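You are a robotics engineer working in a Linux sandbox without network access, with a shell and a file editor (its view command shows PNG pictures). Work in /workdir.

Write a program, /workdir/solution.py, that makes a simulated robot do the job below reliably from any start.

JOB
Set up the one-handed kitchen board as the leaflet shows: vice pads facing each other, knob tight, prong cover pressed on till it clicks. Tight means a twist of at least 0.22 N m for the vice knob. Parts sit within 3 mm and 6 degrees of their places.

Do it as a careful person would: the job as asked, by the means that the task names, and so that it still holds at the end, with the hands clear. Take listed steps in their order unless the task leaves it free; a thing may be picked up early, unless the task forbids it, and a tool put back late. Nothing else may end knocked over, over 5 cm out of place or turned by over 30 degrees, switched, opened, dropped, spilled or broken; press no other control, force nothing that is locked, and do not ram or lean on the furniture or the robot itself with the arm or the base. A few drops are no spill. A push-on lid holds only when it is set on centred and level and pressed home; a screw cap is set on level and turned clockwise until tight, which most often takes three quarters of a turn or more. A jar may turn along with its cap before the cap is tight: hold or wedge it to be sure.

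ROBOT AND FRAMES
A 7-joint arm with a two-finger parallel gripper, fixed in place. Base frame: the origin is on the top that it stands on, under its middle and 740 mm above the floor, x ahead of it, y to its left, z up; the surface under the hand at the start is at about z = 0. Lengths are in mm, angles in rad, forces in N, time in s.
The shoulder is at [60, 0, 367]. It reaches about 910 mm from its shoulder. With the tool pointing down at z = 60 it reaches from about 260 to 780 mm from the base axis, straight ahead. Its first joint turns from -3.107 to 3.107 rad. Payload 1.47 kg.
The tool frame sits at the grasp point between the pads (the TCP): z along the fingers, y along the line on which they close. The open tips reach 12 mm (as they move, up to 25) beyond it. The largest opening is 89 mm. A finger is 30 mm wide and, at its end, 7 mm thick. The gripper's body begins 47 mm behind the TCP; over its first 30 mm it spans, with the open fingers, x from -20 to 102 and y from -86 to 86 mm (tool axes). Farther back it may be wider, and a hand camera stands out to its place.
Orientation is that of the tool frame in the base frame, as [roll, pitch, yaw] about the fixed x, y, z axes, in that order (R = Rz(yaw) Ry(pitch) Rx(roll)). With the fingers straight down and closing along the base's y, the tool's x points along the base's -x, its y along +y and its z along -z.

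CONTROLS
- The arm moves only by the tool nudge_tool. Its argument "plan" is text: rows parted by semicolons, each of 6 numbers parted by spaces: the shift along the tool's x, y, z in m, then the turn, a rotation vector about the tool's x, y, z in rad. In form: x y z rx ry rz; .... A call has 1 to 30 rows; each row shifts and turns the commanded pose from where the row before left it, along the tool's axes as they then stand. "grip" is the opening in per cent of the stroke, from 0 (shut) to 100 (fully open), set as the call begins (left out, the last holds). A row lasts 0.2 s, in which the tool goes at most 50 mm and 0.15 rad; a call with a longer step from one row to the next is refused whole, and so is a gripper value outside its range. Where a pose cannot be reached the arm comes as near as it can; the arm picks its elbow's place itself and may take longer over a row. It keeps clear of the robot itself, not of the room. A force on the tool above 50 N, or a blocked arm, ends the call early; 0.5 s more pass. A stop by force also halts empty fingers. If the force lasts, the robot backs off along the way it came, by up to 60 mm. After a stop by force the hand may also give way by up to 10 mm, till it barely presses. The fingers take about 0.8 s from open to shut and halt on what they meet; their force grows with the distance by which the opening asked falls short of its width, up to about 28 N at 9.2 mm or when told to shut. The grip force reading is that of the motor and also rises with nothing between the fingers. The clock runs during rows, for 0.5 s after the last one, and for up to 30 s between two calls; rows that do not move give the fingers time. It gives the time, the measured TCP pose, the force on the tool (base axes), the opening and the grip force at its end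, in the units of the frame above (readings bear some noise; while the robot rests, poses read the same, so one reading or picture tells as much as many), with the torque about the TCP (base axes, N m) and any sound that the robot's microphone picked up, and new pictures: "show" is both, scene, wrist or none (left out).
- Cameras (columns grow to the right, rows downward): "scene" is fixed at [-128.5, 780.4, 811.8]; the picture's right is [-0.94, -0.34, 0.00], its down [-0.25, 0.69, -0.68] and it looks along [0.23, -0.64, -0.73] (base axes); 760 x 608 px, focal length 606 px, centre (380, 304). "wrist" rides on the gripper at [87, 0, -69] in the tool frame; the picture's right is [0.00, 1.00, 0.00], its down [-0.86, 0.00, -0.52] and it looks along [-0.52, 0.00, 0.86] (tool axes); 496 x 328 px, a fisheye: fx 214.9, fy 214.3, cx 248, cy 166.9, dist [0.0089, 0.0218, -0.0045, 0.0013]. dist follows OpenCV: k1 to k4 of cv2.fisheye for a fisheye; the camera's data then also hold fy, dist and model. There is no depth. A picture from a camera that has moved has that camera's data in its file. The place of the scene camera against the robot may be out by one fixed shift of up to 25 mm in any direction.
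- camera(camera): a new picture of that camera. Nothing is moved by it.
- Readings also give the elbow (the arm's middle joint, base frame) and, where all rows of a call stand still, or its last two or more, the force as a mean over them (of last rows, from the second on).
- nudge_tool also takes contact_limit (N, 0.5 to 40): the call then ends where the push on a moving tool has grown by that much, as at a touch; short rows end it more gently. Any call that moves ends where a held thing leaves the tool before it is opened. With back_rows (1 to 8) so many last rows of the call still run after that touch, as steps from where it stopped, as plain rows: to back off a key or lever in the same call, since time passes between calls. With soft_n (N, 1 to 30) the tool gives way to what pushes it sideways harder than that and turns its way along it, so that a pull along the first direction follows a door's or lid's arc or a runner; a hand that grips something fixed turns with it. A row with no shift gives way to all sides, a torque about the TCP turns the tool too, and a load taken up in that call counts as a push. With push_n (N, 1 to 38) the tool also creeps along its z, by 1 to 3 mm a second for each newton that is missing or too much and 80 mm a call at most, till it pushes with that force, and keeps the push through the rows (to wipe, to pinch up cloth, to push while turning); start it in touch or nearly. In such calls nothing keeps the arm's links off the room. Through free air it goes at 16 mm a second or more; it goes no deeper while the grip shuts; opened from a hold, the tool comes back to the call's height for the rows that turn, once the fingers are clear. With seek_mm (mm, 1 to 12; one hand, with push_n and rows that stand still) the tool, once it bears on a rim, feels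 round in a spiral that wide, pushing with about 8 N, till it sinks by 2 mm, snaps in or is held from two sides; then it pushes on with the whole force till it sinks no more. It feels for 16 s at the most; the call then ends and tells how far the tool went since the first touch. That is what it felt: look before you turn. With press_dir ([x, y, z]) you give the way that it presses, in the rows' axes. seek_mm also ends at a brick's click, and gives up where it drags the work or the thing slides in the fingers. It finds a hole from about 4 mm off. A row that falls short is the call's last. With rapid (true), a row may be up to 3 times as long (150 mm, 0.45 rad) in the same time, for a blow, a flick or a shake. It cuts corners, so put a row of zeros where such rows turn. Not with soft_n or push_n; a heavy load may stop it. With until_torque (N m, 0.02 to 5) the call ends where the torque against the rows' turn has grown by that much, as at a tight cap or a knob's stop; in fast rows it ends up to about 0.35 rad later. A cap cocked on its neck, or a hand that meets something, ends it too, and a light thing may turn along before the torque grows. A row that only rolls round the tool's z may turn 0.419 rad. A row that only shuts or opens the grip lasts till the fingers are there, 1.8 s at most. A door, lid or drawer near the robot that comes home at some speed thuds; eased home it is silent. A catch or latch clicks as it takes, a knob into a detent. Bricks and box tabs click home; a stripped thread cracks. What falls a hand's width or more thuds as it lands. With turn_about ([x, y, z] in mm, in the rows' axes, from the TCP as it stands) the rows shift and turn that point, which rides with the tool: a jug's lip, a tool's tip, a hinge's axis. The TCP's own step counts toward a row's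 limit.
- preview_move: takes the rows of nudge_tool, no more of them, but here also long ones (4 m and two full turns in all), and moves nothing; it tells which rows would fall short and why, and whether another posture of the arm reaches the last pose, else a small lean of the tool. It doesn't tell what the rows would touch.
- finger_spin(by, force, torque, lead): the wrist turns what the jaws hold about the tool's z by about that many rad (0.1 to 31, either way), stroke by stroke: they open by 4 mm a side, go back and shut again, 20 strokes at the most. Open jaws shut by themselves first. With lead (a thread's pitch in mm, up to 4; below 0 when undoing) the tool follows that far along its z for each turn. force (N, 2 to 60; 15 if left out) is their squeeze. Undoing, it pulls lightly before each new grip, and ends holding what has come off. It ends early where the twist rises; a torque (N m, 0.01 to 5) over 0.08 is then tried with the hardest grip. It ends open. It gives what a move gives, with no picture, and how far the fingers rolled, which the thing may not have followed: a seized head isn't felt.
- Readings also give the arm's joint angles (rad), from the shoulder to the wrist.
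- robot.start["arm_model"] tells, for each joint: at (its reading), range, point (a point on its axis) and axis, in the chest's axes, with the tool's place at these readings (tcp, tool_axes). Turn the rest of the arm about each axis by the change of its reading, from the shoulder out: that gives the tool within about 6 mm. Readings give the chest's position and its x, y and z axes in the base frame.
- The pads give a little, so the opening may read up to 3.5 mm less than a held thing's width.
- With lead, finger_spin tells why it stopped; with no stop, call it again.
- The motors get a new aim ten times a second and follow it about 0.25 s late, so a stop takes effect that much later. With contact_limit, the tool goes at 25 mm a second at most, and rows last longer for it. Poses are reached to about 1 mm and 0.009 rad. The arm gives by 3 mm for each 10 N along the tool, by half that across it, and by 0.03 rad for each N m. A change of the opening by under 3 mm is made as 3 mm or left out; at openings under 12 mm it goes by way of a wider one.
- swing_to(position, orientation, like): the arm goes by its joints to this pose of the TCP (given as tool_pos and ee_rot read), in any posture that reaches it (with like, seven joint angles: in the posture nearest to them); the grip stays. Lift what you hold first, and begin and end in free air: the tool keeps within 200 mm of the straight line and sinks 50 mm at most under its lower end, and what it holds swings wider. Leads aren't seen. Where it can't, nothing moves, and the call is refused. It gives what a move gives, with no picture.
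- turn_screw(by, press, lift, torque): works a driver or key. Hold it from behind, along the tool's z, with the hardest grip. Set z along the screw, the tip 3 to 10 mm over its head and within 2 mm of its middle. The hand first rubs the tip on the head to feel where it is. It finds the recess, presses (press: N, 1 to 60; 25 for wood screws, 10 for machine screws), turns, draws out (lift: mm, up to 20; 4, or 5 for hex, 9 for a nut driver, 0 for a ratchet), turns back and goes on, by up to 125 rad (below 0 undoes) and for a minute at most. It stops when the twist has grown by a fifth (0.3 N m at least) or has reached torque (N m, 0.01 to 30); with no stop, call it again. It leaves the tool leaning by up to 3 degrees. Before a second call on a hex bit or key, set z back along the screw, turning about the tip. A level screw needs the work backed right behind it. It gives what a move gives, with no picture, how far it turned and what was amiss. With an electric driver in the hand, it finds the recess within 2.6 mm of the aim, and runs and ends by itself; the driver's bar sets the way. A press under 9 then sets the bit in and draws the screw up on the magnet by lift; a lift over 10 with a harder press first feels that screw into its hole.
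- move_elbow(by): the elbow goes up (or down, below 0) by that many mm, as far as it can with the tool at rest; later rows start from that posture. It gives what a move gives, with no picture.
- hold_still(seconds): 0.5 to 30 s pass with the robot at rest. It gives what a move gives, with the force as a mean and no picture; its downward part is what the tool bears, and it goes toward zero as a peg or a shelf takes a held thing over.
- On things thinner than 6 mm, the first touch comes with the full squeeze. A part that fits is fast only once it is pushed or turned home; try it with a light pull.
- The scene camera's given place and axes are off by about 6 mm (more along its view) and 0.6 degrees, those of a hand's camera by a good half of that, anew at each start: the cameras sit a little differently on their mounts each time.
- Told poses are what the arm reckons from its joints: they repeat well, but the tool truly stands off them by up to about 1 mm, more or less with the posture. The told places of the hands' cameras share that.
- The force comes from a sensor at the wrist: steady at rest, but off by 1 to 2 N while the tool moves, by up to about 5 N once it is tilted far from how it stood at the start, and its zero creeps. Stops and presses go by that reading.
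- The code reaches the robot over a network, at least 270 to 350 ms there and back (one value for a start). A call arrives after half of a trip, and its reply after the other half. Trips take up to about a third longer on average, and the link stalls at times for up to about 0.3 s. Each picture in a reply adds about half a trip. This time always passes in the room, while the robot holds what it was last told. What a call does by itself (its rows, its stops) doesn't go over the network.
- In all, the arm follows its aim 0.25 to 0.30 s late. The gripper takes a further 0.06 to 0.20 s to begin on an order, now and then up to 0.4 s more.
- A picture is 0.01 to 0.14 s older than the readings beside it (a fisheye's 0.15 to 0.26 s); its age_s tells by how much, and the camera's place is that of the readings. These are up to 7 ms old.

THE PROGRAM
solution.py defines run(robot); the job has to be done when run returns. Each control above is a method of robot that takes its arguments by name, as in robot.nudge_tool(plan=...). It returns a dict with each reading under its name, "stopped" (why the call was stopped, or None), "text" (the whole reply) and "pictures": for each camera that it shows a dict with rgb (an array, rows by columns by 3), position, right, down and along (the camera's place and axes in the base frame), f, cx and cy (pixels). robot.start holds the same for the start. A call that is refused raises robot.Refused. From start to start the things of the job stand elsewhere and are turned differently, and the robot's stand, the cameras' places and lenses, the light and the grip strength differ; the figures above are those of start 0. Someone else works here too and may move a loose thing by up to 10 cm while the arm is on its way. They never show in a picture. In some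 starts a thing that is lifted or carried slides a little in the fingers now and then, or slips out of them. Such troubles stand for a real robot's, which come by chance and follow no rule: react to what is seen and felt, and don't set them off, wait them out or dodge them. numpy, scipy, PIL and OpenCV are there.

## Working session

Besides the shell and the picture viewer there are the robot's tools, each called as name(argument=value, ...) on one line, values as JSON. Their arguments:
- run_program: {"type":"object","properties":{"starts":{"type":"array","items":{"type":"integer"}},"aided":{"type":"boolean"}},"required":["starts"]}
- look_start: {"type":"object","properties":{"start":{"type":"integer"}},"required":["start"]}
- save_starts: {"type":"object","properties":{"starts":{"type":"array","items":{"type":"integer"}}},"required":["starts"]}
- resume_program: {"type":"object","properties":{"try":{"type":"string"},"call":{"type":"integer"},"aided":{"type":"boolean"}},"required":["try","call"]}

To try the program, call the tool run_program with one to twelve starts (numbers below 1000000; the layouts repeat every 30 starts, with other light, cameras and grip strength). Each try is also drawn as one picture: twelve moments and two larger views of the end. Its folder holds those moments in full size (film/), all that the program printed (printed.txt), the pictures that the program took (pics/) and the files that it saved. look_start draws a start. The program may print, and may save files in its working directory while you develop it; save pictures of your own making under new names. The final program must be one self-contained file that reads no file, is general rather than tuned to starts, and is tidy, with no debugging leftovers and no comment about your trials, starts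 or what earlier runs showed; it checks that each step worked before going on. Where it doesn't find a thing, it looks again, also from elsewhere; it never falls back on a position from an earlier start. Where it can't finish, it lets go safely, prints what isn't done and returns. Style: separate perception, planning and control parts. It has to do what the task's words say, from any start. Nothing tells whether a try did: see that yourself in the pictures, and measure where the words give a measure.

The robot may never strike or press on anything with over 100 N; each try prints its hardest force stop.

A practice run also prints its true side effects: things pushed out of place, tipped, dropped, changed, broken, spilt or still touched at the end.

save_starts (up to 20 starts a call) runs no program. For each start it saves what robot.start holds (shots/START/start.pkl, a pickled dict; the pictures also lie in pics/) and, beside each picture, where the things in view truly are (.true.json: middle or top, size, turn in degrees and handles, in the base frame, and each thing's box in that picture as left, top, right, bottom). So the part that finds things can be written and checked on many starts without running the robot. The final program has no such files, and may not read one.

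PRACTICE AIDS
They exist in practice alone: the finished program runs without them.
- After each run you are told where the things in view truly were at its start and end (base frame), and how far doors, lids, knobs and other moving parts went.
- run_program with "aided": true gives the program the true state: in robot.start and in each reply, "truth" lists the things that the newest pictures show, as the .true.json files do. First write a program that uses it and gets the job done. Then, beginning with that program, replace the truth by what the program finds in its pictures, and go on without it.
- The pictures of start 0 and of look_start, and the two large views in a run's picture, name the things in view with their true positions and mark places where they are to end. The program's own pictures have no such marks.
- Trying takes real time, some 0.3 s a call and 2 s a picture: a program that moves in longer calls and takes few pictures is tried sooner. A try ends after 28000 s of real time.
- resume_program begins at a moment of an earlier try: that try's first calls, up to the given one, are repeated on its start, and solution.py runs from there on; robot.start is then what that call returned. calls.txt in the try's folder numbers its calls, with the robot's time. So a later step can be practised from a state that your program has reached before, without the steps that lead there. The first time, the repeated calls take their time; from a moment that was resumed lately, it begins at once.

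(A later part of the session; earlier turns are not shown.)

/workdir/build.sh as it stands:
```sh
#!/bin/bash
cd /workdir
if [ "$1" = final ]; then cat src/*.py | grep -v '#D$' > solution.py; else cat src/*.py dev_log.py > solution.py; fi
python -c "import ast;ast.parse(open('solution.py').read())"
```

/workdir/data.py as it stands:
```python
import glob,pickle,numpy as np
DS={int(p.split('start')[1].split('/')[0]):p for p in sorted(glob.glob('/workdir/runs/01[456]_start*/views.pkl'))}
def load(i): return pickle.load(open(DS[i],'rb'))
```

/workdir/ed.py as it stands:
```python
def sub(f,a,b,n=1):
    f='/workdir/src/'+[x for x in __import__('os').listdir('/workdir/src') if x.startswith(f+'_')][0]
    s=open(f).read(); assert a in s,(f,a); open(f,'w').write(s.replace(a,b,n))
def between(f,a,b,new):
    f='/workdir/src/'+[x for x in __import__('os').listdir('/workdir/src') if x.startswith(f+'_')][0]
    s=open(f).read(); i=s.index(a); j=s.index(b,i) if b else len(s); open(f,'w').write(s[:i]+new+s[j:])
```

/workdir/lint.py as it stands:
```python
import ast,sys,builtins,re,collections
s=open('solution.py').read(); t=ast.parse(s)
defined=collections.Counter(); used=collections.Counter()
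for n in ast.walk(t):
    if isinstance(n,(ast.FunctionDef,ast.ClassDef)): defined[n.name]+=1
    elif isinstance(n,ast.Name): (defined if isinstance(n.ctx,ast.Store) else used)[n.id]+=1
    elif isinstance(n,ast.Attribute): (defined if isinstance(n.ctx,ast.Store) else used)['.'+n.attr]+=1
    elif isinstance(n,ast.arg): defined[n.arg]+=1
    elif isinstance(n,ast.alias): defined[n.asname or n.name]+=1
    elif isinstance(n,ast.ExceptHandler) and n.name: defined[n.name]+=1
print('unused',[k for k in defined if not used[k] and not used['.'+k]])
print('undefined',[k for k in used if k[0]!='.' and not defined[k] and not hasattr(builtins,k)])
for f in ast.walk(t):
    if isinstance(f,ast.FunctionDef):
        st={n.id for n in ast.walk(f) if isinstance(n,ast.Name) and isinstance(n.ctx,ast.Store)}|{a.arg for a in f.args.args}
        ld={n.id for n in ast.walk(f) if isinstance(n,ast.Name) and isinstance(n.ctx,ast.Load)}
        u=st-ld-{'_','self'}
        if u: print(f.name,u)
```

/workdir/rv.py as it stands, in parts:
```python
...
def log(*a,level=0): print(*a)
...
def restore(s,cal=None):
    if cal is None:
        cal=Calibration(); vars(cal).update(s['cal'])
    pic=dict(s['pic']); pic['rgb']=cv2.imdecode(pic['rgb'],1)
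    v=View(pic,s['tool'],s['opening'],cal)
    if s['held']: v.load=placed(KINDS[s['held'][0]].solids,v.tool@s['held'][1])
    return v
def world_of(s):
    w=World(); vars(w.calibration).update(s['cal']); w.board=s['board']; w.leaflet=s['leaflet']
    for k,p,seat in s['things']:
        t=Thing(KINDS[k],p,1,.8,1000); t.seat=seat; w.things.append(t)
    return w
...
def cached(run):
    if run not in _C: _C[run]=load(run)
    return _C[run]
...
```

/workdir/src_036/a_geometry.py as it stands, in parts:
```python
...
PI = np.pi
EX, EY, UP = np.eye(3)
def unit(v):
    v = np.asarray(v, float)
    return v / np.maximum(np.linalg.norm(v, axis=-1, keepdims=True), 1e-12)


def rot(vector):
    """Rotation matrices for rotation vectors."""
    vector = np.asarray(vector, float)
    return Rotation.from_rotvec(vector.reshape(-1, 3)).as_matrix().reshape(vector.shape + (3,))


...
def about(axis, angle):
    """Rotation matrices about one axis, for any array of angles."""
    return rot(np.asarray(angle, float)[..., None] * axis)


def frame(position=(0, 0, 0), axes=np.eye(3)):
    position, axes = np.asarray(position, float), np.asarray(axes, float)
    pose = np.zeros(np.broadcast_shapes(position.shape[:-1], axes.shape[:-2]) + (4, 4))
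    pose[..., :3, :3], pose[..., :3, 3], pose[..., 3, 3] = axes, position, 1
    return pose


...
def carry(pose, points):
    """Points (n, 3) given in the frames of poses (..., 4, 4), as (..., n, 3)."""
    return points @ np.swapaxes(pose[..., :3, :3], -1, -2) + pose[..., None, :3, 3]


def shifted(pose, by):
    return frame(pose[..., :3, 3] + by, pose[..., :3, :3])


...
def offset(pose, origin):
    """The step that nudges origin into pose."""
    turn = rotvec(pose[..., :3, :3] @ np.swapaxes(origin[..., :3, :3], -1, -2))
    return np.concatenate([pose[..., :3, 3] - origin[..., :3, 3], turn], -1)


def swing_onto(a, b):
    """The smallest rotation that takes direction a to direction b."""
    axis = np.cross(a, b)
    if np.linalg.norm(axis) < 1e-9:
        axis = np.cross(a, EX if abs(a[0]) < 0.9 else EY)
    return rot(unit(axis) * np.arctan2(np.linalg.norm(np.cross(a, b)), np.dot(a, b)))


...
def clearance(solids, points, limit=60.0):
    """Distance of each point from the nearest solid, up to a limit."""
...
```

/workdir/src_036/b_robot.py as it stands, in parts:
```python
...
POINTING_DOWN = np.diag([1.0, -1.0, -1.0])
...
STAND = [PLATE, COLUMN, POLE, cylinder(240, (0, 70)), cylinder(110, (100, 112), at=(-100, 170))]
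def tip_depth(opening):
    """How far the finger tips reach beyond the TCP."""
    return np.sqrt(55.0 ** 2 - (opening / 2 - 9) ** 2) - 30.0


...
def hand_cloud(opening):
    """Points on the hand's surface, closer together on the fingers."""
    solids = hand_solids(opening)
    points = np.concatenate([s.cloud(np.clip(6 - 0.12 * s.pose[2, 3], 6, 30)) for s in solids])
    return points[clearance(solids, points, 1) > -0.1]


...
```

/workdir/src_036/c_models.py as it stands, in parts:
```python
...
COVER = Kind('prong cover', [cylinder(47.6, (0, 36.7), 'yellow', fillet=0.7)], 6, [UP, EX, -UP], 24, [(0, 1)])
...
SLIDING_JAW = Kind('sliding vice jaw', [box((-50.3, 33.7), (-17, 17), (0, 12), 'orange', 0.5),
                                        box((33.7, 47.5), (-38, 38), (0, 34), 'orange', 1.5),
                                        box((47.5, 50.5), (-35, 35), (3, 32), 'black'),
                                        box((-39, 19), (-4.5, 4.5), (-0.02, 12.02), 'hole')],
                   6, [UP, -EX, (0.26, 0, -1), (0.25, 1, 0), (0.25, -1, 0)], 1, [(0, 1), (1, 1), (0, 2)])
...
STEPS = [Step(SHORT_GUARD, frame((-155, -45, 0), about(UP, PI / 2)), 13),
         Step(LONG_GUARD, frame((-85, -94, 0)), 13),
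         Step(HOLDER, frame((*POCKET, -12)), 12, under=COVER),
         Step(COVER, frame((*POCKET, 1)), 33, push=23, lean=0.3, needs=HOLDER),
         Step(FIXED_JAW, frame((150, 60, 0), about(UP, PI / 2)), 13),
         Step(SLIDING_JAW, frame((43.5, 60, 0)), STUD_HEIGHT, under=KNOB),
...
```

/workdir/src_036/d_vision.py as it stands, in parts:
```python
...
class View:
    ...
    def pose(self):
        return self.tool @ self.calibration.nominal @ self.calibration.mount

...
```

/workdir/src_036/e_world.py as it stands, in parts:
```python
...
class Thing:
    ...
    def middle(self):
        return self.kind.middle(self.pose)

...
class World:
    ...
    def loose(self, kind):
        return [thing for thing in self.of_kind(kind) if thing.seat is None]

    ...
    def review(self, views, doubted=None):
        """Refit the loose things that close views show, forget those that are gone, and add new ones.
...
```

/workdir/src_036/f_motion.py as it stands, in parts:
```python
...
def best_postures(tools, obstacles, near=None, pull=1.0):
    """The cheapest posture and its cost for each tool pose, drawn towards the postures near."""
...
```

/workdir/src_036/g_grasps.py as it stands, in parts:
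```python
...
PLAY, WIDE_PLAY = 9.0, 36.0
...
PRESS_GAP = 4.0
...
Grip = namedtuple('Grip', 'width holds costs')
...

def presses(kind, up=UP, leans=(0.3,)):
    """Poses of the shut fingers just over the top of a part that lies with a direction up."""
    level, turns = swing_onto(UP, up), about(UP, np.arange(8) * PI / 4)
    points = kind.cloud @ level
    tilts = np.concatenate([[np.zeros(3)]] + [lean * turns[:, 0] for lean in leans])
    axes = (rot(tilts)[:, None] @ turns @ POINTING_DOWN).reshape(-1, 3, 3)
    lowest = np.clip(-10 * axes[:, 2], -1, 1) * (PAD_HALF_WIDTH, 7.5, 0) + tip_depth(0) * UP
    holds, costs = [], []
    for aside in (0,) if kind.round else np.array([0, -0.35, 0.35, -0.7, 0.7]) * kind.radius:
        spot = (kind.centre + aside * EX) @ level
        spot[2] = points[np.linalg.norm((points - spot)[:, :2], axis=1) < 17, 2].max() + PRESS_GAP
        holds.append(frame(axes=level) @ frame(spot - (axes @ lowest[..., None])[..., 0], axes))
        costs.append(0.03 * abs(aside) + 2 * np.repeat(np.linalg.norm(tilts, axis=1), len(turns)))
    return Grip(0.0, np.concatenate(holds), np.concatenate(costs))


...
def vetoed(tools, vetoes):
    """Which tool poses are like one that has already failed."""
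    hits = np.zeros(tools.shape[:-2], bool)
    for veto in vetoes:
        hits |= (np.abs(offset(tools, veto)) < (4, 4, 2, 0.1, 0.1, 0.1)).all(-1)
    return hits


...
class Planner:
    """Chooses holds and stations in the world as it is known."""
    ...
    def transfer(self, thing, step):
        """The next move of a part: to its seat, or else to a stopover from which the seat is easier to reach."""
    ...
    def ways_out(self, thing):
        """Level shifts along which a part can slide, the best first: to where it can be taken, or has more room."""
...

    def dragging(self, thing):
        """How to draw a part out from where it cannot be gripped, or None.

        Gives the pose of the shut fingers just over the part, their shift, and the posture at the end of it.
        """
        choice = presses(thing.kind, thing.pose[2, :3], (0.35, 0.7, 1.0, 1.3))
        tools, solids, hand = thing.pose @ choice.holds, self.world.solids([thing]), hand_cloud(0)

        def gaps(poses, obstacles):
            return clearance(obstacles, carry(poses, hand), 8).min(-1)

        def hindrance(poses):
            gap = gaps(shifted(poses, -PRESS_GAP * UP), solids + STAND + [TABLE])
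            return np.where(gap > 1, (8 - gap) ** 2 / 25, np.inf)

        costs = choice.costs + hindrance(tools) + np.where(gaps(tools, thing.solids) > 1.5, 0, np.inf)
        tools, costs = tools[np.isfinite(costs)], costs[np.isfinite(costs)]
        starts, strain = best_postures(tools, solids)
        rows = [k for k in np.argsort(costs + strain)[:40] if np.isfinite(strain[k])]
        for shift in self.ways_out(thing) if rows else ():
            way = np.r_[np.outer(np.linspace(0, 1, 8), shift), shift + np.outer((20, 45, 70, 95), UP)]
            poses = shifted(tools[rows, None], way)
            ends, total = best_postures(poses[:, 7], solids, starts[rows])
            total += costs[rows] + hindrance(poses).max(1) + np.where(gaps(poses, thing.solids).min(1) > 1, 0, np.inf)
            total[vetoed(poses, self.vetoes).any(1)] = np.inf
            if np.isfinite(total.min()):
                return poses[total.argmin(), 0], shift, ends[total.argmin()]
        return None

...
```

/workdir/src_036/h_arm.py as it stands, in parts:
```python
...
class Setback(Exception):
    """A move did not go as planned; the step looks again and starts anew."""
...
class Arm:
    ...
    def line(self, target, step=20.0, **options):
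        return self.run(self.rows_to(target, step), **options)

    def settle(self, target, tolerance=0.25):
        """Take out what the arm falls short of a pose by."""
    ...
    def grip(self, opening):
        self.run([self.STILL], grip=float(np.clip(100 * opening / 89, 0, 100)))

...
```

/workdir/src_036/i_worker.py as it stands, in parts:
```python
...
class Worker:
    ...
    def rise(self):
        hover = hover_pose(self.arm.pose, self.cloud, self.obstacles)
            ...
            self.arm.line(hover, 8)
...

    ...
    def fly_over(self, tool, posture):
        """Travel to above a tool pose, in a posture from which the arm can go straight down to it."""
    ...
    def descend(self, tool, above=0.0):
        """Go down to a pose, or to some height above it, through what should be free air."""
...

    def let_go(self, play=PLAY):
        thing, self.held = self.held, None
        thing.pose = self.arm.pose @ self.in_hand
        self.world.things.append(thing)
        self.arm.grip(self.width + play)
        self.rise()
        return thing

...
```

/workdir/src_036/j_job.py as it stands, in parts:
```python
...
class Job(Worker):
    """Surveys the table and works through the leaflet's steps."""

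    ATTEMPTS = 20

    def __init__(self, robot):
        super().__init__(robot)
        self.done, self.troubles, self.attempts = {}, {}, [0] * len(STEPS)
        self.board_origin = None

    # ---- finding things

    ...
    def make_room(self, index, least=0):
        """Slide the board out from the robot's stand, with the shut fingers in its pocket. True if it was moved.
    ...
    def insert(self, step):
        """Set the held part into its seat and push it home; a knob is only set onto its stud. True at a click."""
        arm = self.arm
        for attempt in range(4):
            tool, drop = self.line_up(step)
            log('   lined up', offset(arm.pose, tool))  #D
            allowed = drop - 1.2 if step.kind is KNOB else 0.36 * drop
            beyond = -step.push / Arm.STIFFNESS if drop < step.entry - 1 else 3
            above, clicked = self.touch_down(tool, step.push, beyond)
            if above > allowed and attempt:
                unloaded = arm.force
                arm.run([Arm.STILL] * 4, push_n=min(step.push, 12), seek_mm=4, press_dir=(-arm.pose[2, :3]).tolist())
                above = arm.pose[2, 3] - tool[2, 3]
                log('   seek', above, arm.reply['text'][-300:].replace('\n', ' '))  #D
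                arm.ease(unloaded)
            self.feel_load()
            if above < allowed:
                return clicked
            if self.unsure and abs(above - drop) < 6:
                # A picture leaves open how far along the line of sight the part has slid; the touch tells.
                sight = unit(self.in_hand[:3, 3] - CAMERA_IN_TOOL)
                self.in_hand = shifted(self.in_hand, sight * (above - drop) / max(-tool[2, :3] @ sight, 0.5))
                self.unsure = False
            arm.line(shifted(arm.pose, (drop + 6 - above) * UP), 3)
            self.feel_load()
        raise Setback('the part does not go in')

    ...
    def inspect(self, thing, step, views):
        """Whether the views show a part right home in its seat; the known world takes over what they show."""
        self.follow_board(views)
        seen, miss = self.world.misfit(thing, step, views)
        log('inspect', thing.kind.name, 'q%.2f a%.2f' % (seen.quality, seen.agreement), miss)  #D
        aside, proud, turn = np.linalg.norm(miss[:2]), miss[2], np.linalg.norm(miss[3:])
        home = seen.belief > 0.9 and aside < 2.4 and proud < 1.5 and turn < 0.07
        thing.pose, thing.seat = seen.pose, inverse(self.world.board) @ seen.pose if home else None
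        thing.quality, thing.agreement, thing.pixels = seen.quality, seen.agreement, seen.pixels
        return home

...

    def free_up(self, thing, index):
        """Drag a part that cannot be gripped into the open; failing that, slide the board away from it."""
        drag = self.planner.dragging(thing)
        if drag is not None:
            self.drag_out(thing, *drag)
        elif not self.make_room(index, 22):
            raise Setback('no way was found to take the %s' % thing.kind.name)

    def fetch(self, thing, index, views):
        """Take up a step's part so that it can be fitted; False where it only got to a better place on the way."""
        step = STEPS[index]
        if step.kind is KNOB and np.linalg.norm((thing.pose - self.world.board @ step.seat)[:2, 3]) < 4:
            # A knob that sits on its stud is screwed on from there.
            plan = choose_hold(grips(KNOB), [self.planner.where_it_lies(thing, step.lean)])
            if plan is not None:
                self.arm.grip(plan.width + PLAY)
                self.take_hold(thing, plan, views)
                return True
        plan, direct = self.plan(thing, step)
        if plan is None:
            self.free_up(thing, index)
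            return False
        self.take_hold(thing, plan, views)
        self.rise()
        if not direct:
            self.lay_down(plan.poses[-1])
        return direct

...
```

```bash
cd /workdir && python - <<'EOF'
from ed import *
# planning
between('g','def presses(kind','    lowest = np.clip(-10','''def slants(leans):
    """Axes of a tool that points down or leans by some angles to any side, with each one's lean."""
    turns = about(UP, np.arange(8) * PI / 4)
    tilts = np.concatenate([[np.zeros(3)]] + [lean * turns[:, 0] for lean in leans])
    axes = (rot(tilts)[:, None] @ turns @ POINTING_DOWN).reshape(-1, 3, 3)
    return axes, np.repeat(np.linalg.norm(tilts, axis=1), len(turns))


def presses(kind, up=UP, leans=(0.3,)):
    """Poses of the shut fingers just over the top of a part that lies with a direction up."""
    level, (axes, leans) = swing_onto(UP, up), slants(leans)
    points = kind.cloud @ level
''')
sub('g','2 * np.repeat(np.linalg.norm(tilts, axis=1), len(turns)))\n    return Grip(0.0, np.concatenate(holds), np.concatenate(costs))\n','''2 * leans)
    return Grip(0.0, np.concatenate(holds), np.concatenate(costs))


def pushes(thing, way):
    """Poses of the shut fingers low down just behind a part that is to slide along a way, and their leans."""
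    hand, (axes, leans) = hand_cloud(0), slants((0.35, 0.7))
    axes, leans = about(UP, np.arctan2(way[1], way[0])) @ axes[::2], leans[::2]
    places = thing.middle - tip_depth(0) * axes[:, :, 2]
    places[:, 2] = max(thing.lowest, 0) + 5 - (axes[:, 2] @ hand.T).min(1)
    tools = shifted(frame(places, axes)[:, None], -np.outer(np.arange(8, 90, 3), way))
    clear = clearance(thing.solids, carry(tools, hand[hand[:, 2] > -30]), 4).min(-1) > PRESS_GAP - 1
    return tools[np.arange(len(tools)), clear.argmax(1)][clear.any(1)], leans[clear.any(1)]
''')
sub('g','''    def dragging(self, thing):
        """How to draw a part out from where it cannot be gripped, or None.
''','''    def pushing(self, thing, shifts):
        """How to push a part by one of the best shifts, or None: the shut fingers' pose, shift and posture."""
        solids, hand, lifts = self.world.solids([thing]), hand_cloud(0), np.outer((10, 25, 45, 70, 95), UP)
        for shift in shifts[:6]:
            tools, leans = pushes(thing, unit(shift))
            shift = shift + PRESS_GAP * unit(shift)
            poses = shifted(tools[:, None], np.r_[lifts, np.outer(np.linspace(0, 1, 8), shift), shift + lifts])
            gaps = np.minimum(clearance(solids + STAND, carry(poses, hand), 8).min((1, 2)),
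                              clearance(thing.solids, carry(poses[:, :len(lifts)], hand), 8).min((1, 2)))
            usable = (gaps > 2) & ~vetoed(tools, self.vetoes)
            if usable.any():
                q, cost = best_postures(tools[usable], solids)
                cost += best_postures(shifted(tools[usable], shift), solids, q)[1]
                cost += 3 * leans[usable] + (8 - gaps[usable]) ** 2 / 25
                if np.isfinite(cost.min()):
                    return tools[usable][cost.argmin()], shift, q[cost.argmin()]
        return None

    def dragging(self, thing, shifts):
        """How to press on a part and draw it by one of the shifts, or None.
''')
sub('g','for shift in self.ways_out(thing) if rows else ():','for shift in shifts if rows else ():')
# control
sub('i','''    def let_go(self, play=PLAY):''','''    def push_out(self, thing, tool, shift, posture):
        """Go down behind a part that the fingers cannot get round, and push it into the open."""
        arm = self.arm
        log('push', tool[:3, 3], tool[:3, 2], shift)  #D
        arm.grip(0)
        self.fly_over(tool, posture)
        self.descend(tool)
        self.planner.vetoes.append(tool)
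        arm.line(shifted(tool, shift), 3, contact_limit=6)
        log('   pushed', offset(arm.pose, tool), arm.force)  #D
        thing.pose = shifted(thing.pose, (arm.pose - tool)[:3, 3] * (1, 1, 0) - PRESS_GAP * unit(shift))
        arm.line(shifted(arm.pose, -2 * PRESS_GAP * unit(shift)), 4, contact_limit=6)
        self.rise()

    def let_go(self, play=PLAY):''')
between('j','    def free_up(self','    def fetch(self','''    def free_up(self, thing, index):
        """Drag or push a part that cannot be gripped into the open; failing that, slide the board away from it."""
        shifts = self.planner.ways_out(thing)
        means = [(self.planner.dragging, self.drag_out), (self.planner.pushing, self.push_out)]
        # A round part tends to rock when it is dragged by its top.
        for plan_move, make_move in reversed(means) if thing.kind.round else means:
            move = plan_move(thing, shifts)
            if move is not None:
                make_move(thing, *move)
                return
        if not self.make_room(index, 22):
            raise Setback('no way was found to take the %s' % thing.kind.name)

''')
sub('j','ATTEMPTS = 20','ATTEMPTS = 30')
sub('j','''            if above < allowed:
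                return clicked
''','''            if above < allowed:
                if step.kind is SLIDING_JAW:
                    # Nothing guides it along its slot, and touching down can push the hand aside.
                    arm.settle(shifted(tool, (arm.pose[2, 3] - tool[2, 3] + 0.3) * UP), 0.4)
                    log('   recentred', offset(arm.pose, tool), arm.force)  #D
                return clicked
''')
sub('j','''        home = seen.belief > 0.9 and aside < 2.4 and proud''','''        home = seen.belief > 0.9 and aside < (2.0 if step.kind is SLIDING_JAW else 2.4) and proud''')
sub('j','''and proud < 1.5 and turn < 0.07
''','''and proud < 1.5 and turn < 0.07
''')
EOF
cat > q.py <<'EOF'
from rv import *
import dv
def lg(*a,level=0):
    if level==0: print('   ',*a)
dv.log=lg
V=cached('038_start56'); rng=np.random.default_rng(0)
for k0 in (60,):
    w=world_of(V[k0]); views=[restore(V[j],w.calibration) for j in (k0,k0+1,k0+2)]
    t=w.loose(COVER)[0]; w.review(views,t); t=w.loose(COVER)[0]
    P=Planner(w); t0=time.time()
    for n in range(8):
        pl,direct=P.transfer(t,STEPS[3])
        if pl is not None: print('plan',pl.cost,direct); break
        ways=P.ways_out(t); t1=time.time()
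        d=P.pushing(t,ways); print(time.time()-t1)
        if d is None: print('none'); break
        tool,shift,q=d; print(t.middle.round(),tool[:3,3].round(),tool[:3,1],tool[:3,2],shift.round(),round(time.time()-t0)); t.pose=shifted(t.pose,shift-4*unit(shift)+rng.normal(size=3)*(1,1,0))
EOF
OMP_NUM_THREADS=1 python q.py; grep "  6[0-2] " runs/038_start56/log0.txt | head -3; grep " 59 admit" runs/038_start56/log0.txt
```

```text
    admit prong cover [435.5 163.4  23.4] [ 1.  0. -0.] q0.95 a0.78 p9286
0.42426371574401855
[436. 163.  23.] [435. 205.  33.] [ 0.957 -0.157  0.242] [ 0.272  0.209 -0.939] [ -4. -28.   0.] 10
0.4456624984741211
[433. 139.  23.] [438. 180.  29.] [0.131 0.991 0.   ] [ 0.  0. -1.] [ -7. -52.   0.] 21
0.402752161026001
[426.  91.  23.] [421. 132.  29.] [0.991 0.131 0.   ] [ 0.  0. -1.] [  4. -28.   0.] 36
0.42552757263183594
[431.  68.  23.] [436. 109.  29.] [0.131 0.991 0.   ] [ 0.  0. -1.] [ -5. -40.   0.] 50
0.4321444034576416
[425.  32.  23.] [419.  73.  29.] [-0.991 -0.131  0.   ] [ 0.  0. -1.] [  4. -28.   0.] 64
0.4489879608154297
[426.   8.  23.] [420.  49.  29.] [0.991 0.131 0.   ] [ 0.  0. -1.] [  17. -129.    0.] 79
plan 2.9174749955772716 False
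  60   144  22 plan True c1.1 w12 [206 543  40] tilt0 [245 245  55] tilt0
 257   526  62 admit prong cover [435.5 163.4  23.4] [ 1.  0. -0.] q0.95 a0.78 p9286
 257   526  62    ends -0.25
 245   506  59 admit prong cover [435.9 163.2  23.7] [ 1. -0. -0.] q0.97 a0.87 p2338
```

```bash
cd /workdir; ./build.sh final; python lint.py; awk 'length>120' solution.py; wc -l solution.py src/*; diff -r src src_036
```

```text
unused ['_']
undefined []
  2526 solution.py
   230 src/a_geometry.py
   100 src/b_robot.py
   149 src/c_models.py
   324 src/d_vision.py
   398 src/e_world.py
   173 src/f_motion.py
   403 src/g_grasps.py
   121 src/h_arm.py
   266 src/i_worker.py
   403 src/j_job.py
  5093 total
diff -r src/g_grasps.py src_036/g_grasps.py
55,62d54
< def slants(leans):
<     """Axes of a tool that points down or leans by some angles to any side, with each one's lean."""
<     turns = about(UP, np.arange(8) * PI / 4)
<     tilts = np.concatenate([[np.zeros(3)]] + [lean * turns[:, 0] for lean in leans])
<     axes = (rot(tilts)[:, None] @ turns @ POINTING_DOWN).reshape(-1, 3, 3)
<     return axes, np.repeat(np.linalg.norm(tilts, axis=1), len(turns))
< 
< 
65c57
<     level, (axes, leans) = swing_onto(UP, up), slants(leans)
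---
>     level, turns = swing_onto(UP, up), about(UP, np.arange(8) * PI / 4)
66a59,60
>     tilts = np.concatenate([[np.zeros(3)]] + [lean * turns[:, 0] for lean in leans])
>     axes = (rot(tilts)[:, None] @ turns @ POINTING_DOWN).reshape(-1, 3, 3)
73c67
<         costs.append(0.03 * abs(aside) + 2 * leans)
---
>         costs.append(0.03 * abs(aside) + 2 * np.repeat(np.linalg.norm(tilts, axis=1), len(turns)))
77,87d70
< def pushes(thing, way):
<     """Poses of the shut fingers low down just behind a part that is to slide along a way, and their leans."""
<     hand, (axes, leans) = hand_cloud(0), slants((0.35, 0.7))
<     axes, leans = about(UP, np.arctan2(way[1], way[0])) @ axes[::2], leans[::2]
<     places = thing.middle - tip_depth(0) * axes[:, :, 2]
<     places[:, 2] = max(thing.lowest, 0) + 5 - (axes[:, 2] @ hand.T).min(1)
<     tools = shifted(frame(places, axes)[:, None], -np.outer(np.arange(8, 90, 3), way))
<     clear = clearance(thing.solids, carry(tools, hand[hand[:, 2] > -30]), 4).min(-1) > PRESS_GAP - 1
<     return tools[np.arange(len(tools)), clear.argmax(1)][clear.any(1)], leans[clear.any(1)]
< 
< 
335,354c318,319
<     def pushing(self, thing, shifts):
<         """How to push a part by one of the best shifts, or None: the shut fingers' pose, shift and posture."""
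<         solids, hand, lifts = self.world.solids([thing]), hand_cloud(0), np.outer((10, 25, 45, 70, 95), UP)
<         for shift in shifts[:6]:
<             tools, leans = pushes(thing, unit(shift))
<             shift = shift + PRESS_GAP * unit(shift)
<             poses = shifted(tools[:, None], np.r_[lifts, np.outer(np.linspace(0, 1, 8), shift), shift + lifts])
<             gaps = np.minimum(clearance(solids + STAND, carry(poses, hand), 8).min((1, 2)),
<                               clearance(thing.solids, carry(poses[:, :len(lifts)], hand), 8).min((1, 2)))
<             usable = (gaps > 2) & ~vetoed(tools, self.vetoes)
<             if usable.any():
<                 q, cost = best_postures(tools[usable], solids)
<                 cost += best_postures(shifted(tools[usable], shift), solids, q)[1]
<                 cost += 3 * leans[usable] + (8 - gaps[usable]) ** 2 / 25
<                 if np.isfinite(cost.min()):
<                     return tools[usable][cost.argmin()], shift, q[cost.argmin()]
<         return None
< 
<     def dragging(self, thing, shifts):
<         """How to press on a part and draw it by one of the shifts, or None.
---
>     def dragging(self, thing):
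>         """How to draw a part out from where it cannot be gripped, or None.
372c337
<         for shift in shifts if rows else ():
---
>         for shift in self.ways_out(thing) if rows else ():
diff -r src/i_worker.py src_036/i_worker.py
178,191d177
<     def push_out(self, thing, tool, shift, posture):
<         """Go down behind a part that the fingers cannot get round, and push it into the open."""
<         arm = self.arm
<         log('push', tool[:3, 3], tool[:3, 2], shift)  #D
<         arm.grip(0)
<         self.fly_over(tool, posture)
<         self.descend(tool)
<         self.planner.vetoes.append(tool)
<         arm.line(shifted(tool, shift), 3, contact_limit=6)
<         log('   pushed', offset(arm.pose, tool), arm.force)  #D
<         thing.pose = shifted(thing.pose, (arm.pose - tool)[:3, 3] * (1, 1, 0) - PRESS_GAP * unit(shift))
<         arm.line(shifted(arm.pose, -2 * PRESS_GAP * unit(shift)), 4, contact_limit=6)
<         self.rise()
< 
diff -r src/j_job.py src_036/j_job.py
8c8
<     ATTEMPTS = 30
---
>     ATTEMPTS = 20
189,192d188
<                 if step.kind is SLIDING_JAW:
<                     # Nothing guides it along its slot, and touching down can push the hand aside.
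<                     arm.settle(shifted(tool, (arm.pose[2, 3] - tool[2, 3] + 0.3) * UP), 0.4)
<                     log('   recentred', offset(arm.pose, tool), arm.force)  #D
257c253
<         home = seen.belief > 0.9 and aside < (2.0 if step.kind is SLIDING_JAW else 2.4) and proud < 1.5 and turn < 0.07
---
>         home = seen.belief > 0.9 and aside < 2.4 and proud < 1.5 and turn < 0.07
287,296c283,287
<         """Drag or push a part that cannot be gripped into the open; failing that, slide the board away from it."""
<         shifts = self.planner.ways_out(thing)
<         means = [(self.planner.dragging, self.drag_out), (self.planner.pushing, self.push_out)]
<         # A round part tends to rock when it is dragged by its top.
<         for plan_move, make_move in reversed(means) if thing.kind.round else means:
<             move = plan_move(thing, shifts)
<             if move is not None:
<                 make_move(thing, *move)
<                 return
<         if not self.make_room(index, 22):
---
>         """Drag a part that cannot be gripped into the open; failing that, slide the board away from it."""
>         drag = self.planner.dragging(thing)
>         if drag is not None:
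>             self.drag_out(thing, *drag)
>         elif not self.make_room(index, 22):
```

```bash
cd /workdir; cat src/j_job.py
```

```text
# =============================================================================
# Control: the job
# =============================================================================

class Job(Worker):
    """Surveys the table and works through the leaflet's steps."""

    ATTEMPTS = 30

    def __init__(self, robot):
        super().__init__(robot)
        self.done, self.troubles, self.attempts = {}, {}, [0] * len(STEPS)
        self.board_origin = None

    # ---- finding things

    def survey(self):
        """Look all round, find the board, correct the camera on it, and find everything else."""
        arm, world = self.arm, self.world
        arm.line(shifted(arm.pose, max(0, 380 - arm.pose[2, 3]) * UP), 40)
        views = []
        for radius, height in ((480, 520), (380, 560), (560, 500)):
            views += self.views_from(survey_postures(radius, height, arm.pose[1, 3] > 0))
            if not (views and world.find_board(views)):
                continue
            world.balance_colours(views)
            world.find_leaflet(views)
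            close = self.views_from(calibration_postures(world.board, self.cloud, self.obstacles))
            board, quality = calibrate(world.board, close + nearest_views(views, world.board[:3, 3], 4), [])
            log('calibrated', len(close), quality, board[:3, 3], offset(world.calibration.mount, np.eye(4)))  #D
            if quality > 0.6:
                break
        else:
            raise Setback('the board was not found')
        world.set_board(board)
        self.board_origin = board[:3, 3]
        world.detect(views + close)
        if world.missing():
            self.search(world.missing())

    def search(self, kinds):
        """Look over the table bit by bit, from where a part was last lost outwards, until the kinds are found."""
        world = self.world
        grid = np.array([(x, y, -10.0) for x in (-440, -220, 0, 220, 440) for y in (-170, 140)])
        places = [place for place in carry(world.board, grid) if clearance(STAND, place + 70 * UP) > 0]
        origin = self.arm.pose[:3, 3] if world.last_lost is None else world.last_lost
        places = [origin * (1, 1, 0)] + sorted(places, key=lambda place: np.linalg.norm(place - origin))
        world.last_lost = None
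        self.arm.grip(FULL_OPENING)
        for place in places:
            if not set(kinds) & set(world.missing()):
                return
            log('search', place.round(), [k.name for k in world.missing()])  #D
            views = self.look_at(place, 2, 300)
            if views:
                world.review(views)

    def tell_ends(self, thing, views):
        """Turn a part's pose end for end where its marked end is not where the pose has it. Gives all the views."""
        body, occluders, vote = thing.solids[0], self.world.occluders([thing]), 0.0
        for more in (0, 2, 2) if thing.kind in MARKED_END else ():
            views = self.look_at(thing.middle, more, without=[thing], views=views) if more else views
            vote = sum(end * blemish(body, end * MARKED_END[thing.kind], view, occluders)
                       for end in (1, -1) for view in views)
            log('   ends', round(vote, 2))  #D
            if abs(vote) > 0.1:
                break
        if vote < 0:
            thing.pose = body.pose @ frame(axes=about(EX, PI)) @ inverse(thing.kind.solids[0].pose)
        return views

    def locate(self, kind):
        """A loose part of a kind, freshly measured from close by, and the views of it.

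        One that lies on the board comes first, since it may be in the way of the others.
        """
        world = self.world
        for _ in range(5):
            if not world.loose(kind):
                self.search([kind])
            if not world.loose(kind):
                break
            thing = max(world.loose(kind),
                        key=lambda t: (world.support(t.middle) == BOARD_TOP, self.planner.elbow_room(t)))
            place = thing.middle
            self.arm.grip(FULL_OPENING)
            views = self.look_at(place, 3, without=[thing])
            if not views:
                raise Setback('the %s cannot be seen from close by' % kind.name)
            known = list(world.things)
            world.review(views, thing)
            for found in world.loose(kind):
                if found not in known and np.linalg.norm(found.middle - place) < 30:
                    return found, self.tell_ends(found, views)
            if not world.loose(kind):
                world.last_lost = place
        raise Setback('the %s was not found' % kind.name)

    # ---- single actions

    def make_room(self, index, least=0):
        """Slide the board out from the robot's stand, with the shut fingers in its pocket. True if it was moved.

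        It goes as far as the hand needs to reach the seats from a step on, and no less than least.
        """
        world, arm = self.world, self.arm
        in_pocket = frame((*POCKET, tip_depth(0) - 8), about(UP, [0, PI]) @ POINTING_DOWN)
        for done in range(3):
            allowed = BOARD_LEEWAY - 0.9 * np.linalg.norm(world.board[:3, 3] - self.board_origin)
            shift = min(max(self.planner.shove(index), 0 if done else least), allowed)
            if shift < 5 or clearance(world.solids(slab=False), (world.board @ in_pocket)[0, :3, 3]) < 8:
                return done > 0
            arm.grip(0)
            q, cost = best_postures(world.board @ in_pocket, self.obstacles)
            self.fly_over(world.board @ in_pocket[cost.argmin()], q[cost.argmin()])
            self.follow_board([self.view()])
            self.descend(world.board @ in_pocket[cost.argmin()])
            start, way = arm.pose, world.board[:3, 1]
            # Short strokes that rise a little keep the board's feet from digging in.
            for _ in range(int(shift / 2) + 4):
                if (arm.pose - start)[:3, 3] @ way < shift + POCKET_PLAY - 1.5:
                    arm.line(shifted(arm.pose, 4 * way + 0.4 * UP), 1.4, contact_limit=14)
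            log('   shoved', shift, arm.pose[:3, 3] - start[:3, 3], arm.force)  #D
            world.set_board(shoved(world.board, max(0.0, (arm.pose - start)[:3, 3] @ way - POCKET_PLAY)))
            arm.line(shifted(arm.pose, -POCKET_PLAY * way))
            self.follow_board(self.look_at(world.board[:3, 3], 1, 260))
        return True

    def plan(self, thing, step):
        """A part's next move as the robot confirms it can make it, or None; and whether it leads to the seat."""
        for _ in range(8):
            plan, direct = self.planner.transfer(thing, step)
            if plan is None:
                break
            self.arm.grip(plan.width + PLAY)
            barred = [pose @ plan.hold for pose in plan.poses if not self.arm.could_reach(pose @ plan.hold)]
            log('plan', direct, show(plan), *['BARRED %s %s' % (b[:3, 3].round(), self.arm.preview(b)) for b in barred])  #D
            if not barred:
                return plan, direct
            self.planner.vetoes += barred
        return None, False

    def line_up(self, step):
        """Bring the held part to just above its seat.

        Gives the tool's pose at which the part is to be let go, and how far above that it may first meet something.
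        """
        world = self.world
        for _ in range(8):
            plan = self.planner.fitting(step, self.grip)
            if plan is None:
                break
            goal = inverse(world.board) @ plan.poses[0]
            drop = step.entry - (goal[2, 3] - step.seat[2, 3])
            try:
                self.fly_over(plan.poses[0] @ inverse(self.in_hand), plan.postures[0])
            except OutOfReach:
                continue
            for close in (False, True):
                view = self.view()
                slid = self.see_load(view)
                self.follow_board([view])
                if slid or np.linalg.norm((world.board @ goal - plan.poses[0])[:3, 3]) > 4:
                    break
                tool = world.board @ goal @ inverse(self.in_hand)
                if close:
                    self.arm.settle(shifted(tool, (drop + 3) * UP), 0.2)
                    return tool, drop
                self.descend(tool, drop + 5)
        raise Setback('the part cannot be fitted as it is held')

    def insert(self, step):
        """Set the held part into its seat and push it home; a knob is only set onto its stud. True at a click."""
        arm = self.arm
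        for attempt in range(4):
            tool, drop = self.line_up(step)
            log('   lined up', offset(arm.pose, tool))  #D
            allowed = drop - 1.2 if step.kind is KNOB else 0.36 * drop
            beyond = -step.push / Arm.STIFFNESS if drop < step.entry - 1 else 3
            above, clicked = self.touch_down(tool, step.push, beyond)
            if above > allowed and attempt:
                unloaded = arm.force
                arm.run([Arm.STILL] * 4, push_n=min(step.push, 12), seek_mm=4, press_dir=(-arm.pose[2, :3]).tolist())
                above = arm.pose[2, 3] - tool[2, 3]
                log('   seek', above, arm.reply['text'][-300:].replace('\n', ' '))  #D
                arm.ease(unloaded)
            self.feel_load()
            if above < allowed:
                if step.kind is SLIDING_JAW:
                    # Nothing guides it along its slot, and touching down can push the hand aside.
                    arm.settle(shifted(tool, (arm.pose[2, 3] - tool[2, 3] + 0.3) * UP), 0.4)
                    log('   recentred', offset(arm.pose, tool), arm.force)  #D
                return clicked
            if self.unsure and abs(above - drop) < 6:
                # A picture leaves open how far along the line of sight the part has slid; the touch tells.
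                sight = unit(self.in_hand[:3, 3] - CAMERA_IN_TOOL)
                self.in_hand = shifted(self.in_hand, sight * (above - drop) / max(-tool[2, :3] @ sight, 0.5))
                self.unsure = False
            arm.line(shifted(arm.pose, (drop + 6 - above) * UP), 3)
            self.feel_load()
        raise Setback('the part does not go in')

    def tighten(self, unloaded, end):
        """Turn on in small steps, at most to an angle of the last joint; gives the largest twist borne at rest."""
        twist = self.arm.moment[2] - unloaded
        for _ in range(12):
            if twist > TIGHT + 0.12 or self.arm.joints[6] > end:
                break
            self.arm.roll(0.03)
            twist = max(twist, self.arm.moment[2] - unloaded)
            log('   stroke on', round(self.arm.moment[2] - unloaded, 3), self.arm.joints[6])  #D
        return twist

    def screw_down(self, step):
        """Turn the held knob clockwise, stroke by stroke; True once it has borne more than the twist asked for."""
        arm, world = self.arm, self.world
        origin, zero, unloaded = arm.pose, arm.joints[6], arm.moment[2]
        travel = origin[2, 3] - (world.board @ step.seat @ inverse(self.in_hand))[2, 3]
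        back, forward = roll_range(arm.joints, working_cloud(self.width)[0], world.solids(slab=False))
        log('   rolls', back, forward, arm.joints, arm.moment)  #D
        turned = 0.0
        for _ in range(int(60 / (forward - back)) + 2 if forward - back > 0.5 else 0):
            start = arm.joints[6]
            stopped = not arm.roll(zero + forward - start, 0.1, THREAD_PITCH, until_torque=TIGHT + 0.03)
            twist = self.tighten(unloaded, zero + forward) if stopped else 0.0
            turned += arm.joints[6] - start
            log('   stroke', round(turned, 1), round(twist, 3), arm.force, arm.pose[:3, 3] - origin[:3, 3], round(travel, 1))  #D
            if twist > TIGHT + (0.12 if arm.joints[6] > zero + forward else 0.05):
                return True
            arm.grip(self.width + PLAY)
            arm.roll(zero + back - arm.joints[6])
            depth = min(THREAD_PITCH * turned / (2 * PI), travel)
            arm.settle(origin @ frame((0, 0, depth), about(UP, back)), 0.3)
            unloaded = arm.moment[2]
            arm.grip(0)
            self.feel_load()
        return False

    def press_home(self, thing, step):
        """Press on a part's top with the shut fingers."""
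        plan = choose_hold([presses(thing.kind)], [self.planner.where_it_lies(thing)])
        if plan is None:
            raise Setback('the top of the %s is out of reach' % thing.kind.name)
        tool = plan.poses[0] @ plan.hold
        self.arm.grip(0)
        self.fly_over(tool, plan.postures[0])
        self.descend(tool)
        self.touch_down(tool, step.push + 8, PRESS_GAP + 3 + thing.pose[2, 3] - (self.world.board @ step.seat)[2, 3])
        self.rise()

    def inspect(self, thing, step, views):
        """Whether the views show a part right home in its seat; the known world takes over what they show."""
        self.follow_board(views)
        seen, miss = self.world.misfit(thing, step, views)
        log('inspect', thing.kind.name, 'q%.2f a%.2f' % (seen.quality, seen.agreement), miss)  #D
        aside, proud, turn = np.linalg.norm(miss[:2]), miss[2], np.linalg.norm(miss[3:])
        home = seen.belief > 0.9 and aside < (2.0 if step.kind is SLIDING_JAW else 2.4) and proud < 1.5 and turn < 0.07
        thing.pose, thing.seat = seen.pose, inverse(self.world.board) @ seen.pose if home else None
        thing.quality, thing.agreement, thing.pixels = seen.quality, seen.agreement, seen.pixels
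        return home

    def secure(self, thing, step, fast):
        """Look at a part that was set in, and press on it if it stands proud or is not fast. True once it is home."""
        for pressed in (False, True):
            views = self.look_at(thing.middle, 1, without=[thing], views=[self.view()])
            if self.inspect(thing, step, views) and (fast or pressed):
                return True
            thing.seat = None
            may_press = step.kind not in (KNOB, SLIDING_JAW, HOLDER) and self.world.sits_in(thing, step)
            if pressed or not may_press or thing.belief < 0.9:
                return False
            self.press_home(thing, step)

    def verify(self, index, views=()):
        """Whether a fitted part is still in its seat; if it is not, its step counts as not done."""
        thing, step = self.done[index], STEPS[index]
        near = nearest_views(views, thing.middle, 3, self.world.occluders([thing]))
        if self.world.shut_in(step) or near and self.inspect(thing, step, near):
            return True
        if not self.inspect(thing, step, self.look_at(thing.middle, 3, without=[thing])):
            del self.done[index]
        return index in self.done

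    # ---- the steps

    def free_up(self, thing, index):
        """Drag or push a part that cannot be gripped into the open; failing that, slide the board away from it."""
        shifts = self.planner.ways_out(thing)
        means = [(self.planner.dragging, self.drag_out), (self.planner.pushing, self.push_out)]
        # A round part tends to rock when it is dragged by its top.
        for plan_move, make_move in reversed(means) if thing.kind.round else means:
            move = plan_move(thing, shifts)
            if move is not None:
                make_move(thing, *move)
                return
        if not self.make_room(index, 22):
            raise Setback('no way was found to take the %s' % thing.kind.name)

    def fetch(self, thing, index, views):
        """Take up a step's part so that it can be fitted; False where it only got to a better place on the way."""
        step = STEPS[index]
        if step.kind is KNOB and np.linalg.norm((thing.pose - self.world.board @ step.seat)[:2, 3]) < 4:
            # A knob that sits on its stud is screwed on from there.
            plan = choose_hold(grips(KNOB), [self.planner.where_it_lies(thing, step.lean)])
            if plan is not None:
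                self.arm.grip(plan.width + PLAY)
                self.take_hold(thing, plan, views)
                return True
        plan, direct = self.plan(thing, step)
        if plan is None:
            self.free_up(thing, index)
            return False
        self.take_hold(thing, plan, views)
        self.rise()
        if not direct:
            self.lay_down(plan.poses[-1])
        return direct

    def attempt(self, index):
        """One go at a step; gives the part if it ends in its seat."""
        step = STEPS[index]
        if step.kind in GUARDS:
            self.make_room(index)
        thing, views = self.locate(step.kind)
        if step.kind is not KNOB and self.world.sits_in(thing, step):
            if self.secure(thing, step, step.kind is not COVER):
                return thing
            thing, views = self.locate(step.kind)
        # A go that went wrong may have disturbed the part underneath.
        if self.attempts[index] > 1 and step.needs is not None and not self.verify(STEP_OF[step.needs]):
            return None
        if not self.fetch(thing, index, views):
            return None
        on_stud = step.kind is KNOB and (self.arm.pose @ self.in_hand)[2, 3] < BOARD_TOP + STUD_HEIGHT + 1
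        clicked = not on_stud and self.insert(step)
        fast = self.screw_down(step) if step.kind is KNOB else clicked or step.kind is not COVER
        thing = self.let_go()
        return thing if self.secure(thing, step, fast) else None

    def next_step(self):
        """The first step that is still to do and can be done, or None."""
        fitted = [thing.kind for thing in self.done.values()]
        for index, step in enumerate(STEPS):
            ready = step.needs in fitted + [None] and step.under not in fitted
            if index not in self.done and ready and self.attempts[index] < self.ATTEMPTS:
                return index
        return None

    def perform(self, index):
        log('==== step', STEPS[index].kind.name)  #D
        self.attempts[index] += 1
        try:
            thing = self.attempt(index)
        except (Setback, ValueError, self.arm.robot.Refused) as setback:
            log('SETBACK', setback, __import__('traceback').format_exc() if isinstance(setback, ValueError) else '')  #D
            self.troubles[index] = str(setback)
            self.free_hand()
            return
        if thing is not None:
            self.done[index] = thing
            self.planner.vetoes.clear()

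    def check(self):
        """Look over the whole board once more."""
        log('==== check')  #D
        self.arm.grip(FULL_OPENING)
        ends = carry(self.world.board, np.outer((-90, 90), EX))
        views = [view for end in ends for view in self.look_at(end, 2, 230)]
        for index in list(self.done):
            self.verify(index, views)

    def work(self):
        self.survey()
        for _ in range(4):
            while self.next_step() is not None:
                self.perform(self.next_step())
            try:
                self.check()
            except Setback:
                log('SETBACK in check', __import__('sys').exc_info()[1])  #D
                continue
            if self.next_step() is None:
                return

    def finish(self):
        """Leave the hand empty and clear of the board, and tell how things stand."""
        self.free_hand()
        self.arm.line(shifted(self.arm.pose, max(0, 220 - self.arm.pose[2, 3]) * UP))
        for index, step in enumerate(STEPS):
            if index not in self.done:
                print('Not done: %s (%s).' % (step.kind.name, self.troubles.get(index, 'it is not in its place')))
        if len(self.done) == len(STEPS):
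            print('The board is set up.')


def run(robot):
    job = Job(robot)
    watch(job)  #D
    try:
        job.work()
    except (Setback, ValueError, robot.Refused) as trouble:
        print('Stopped: %s.' % trouble)
    job.finish()
```

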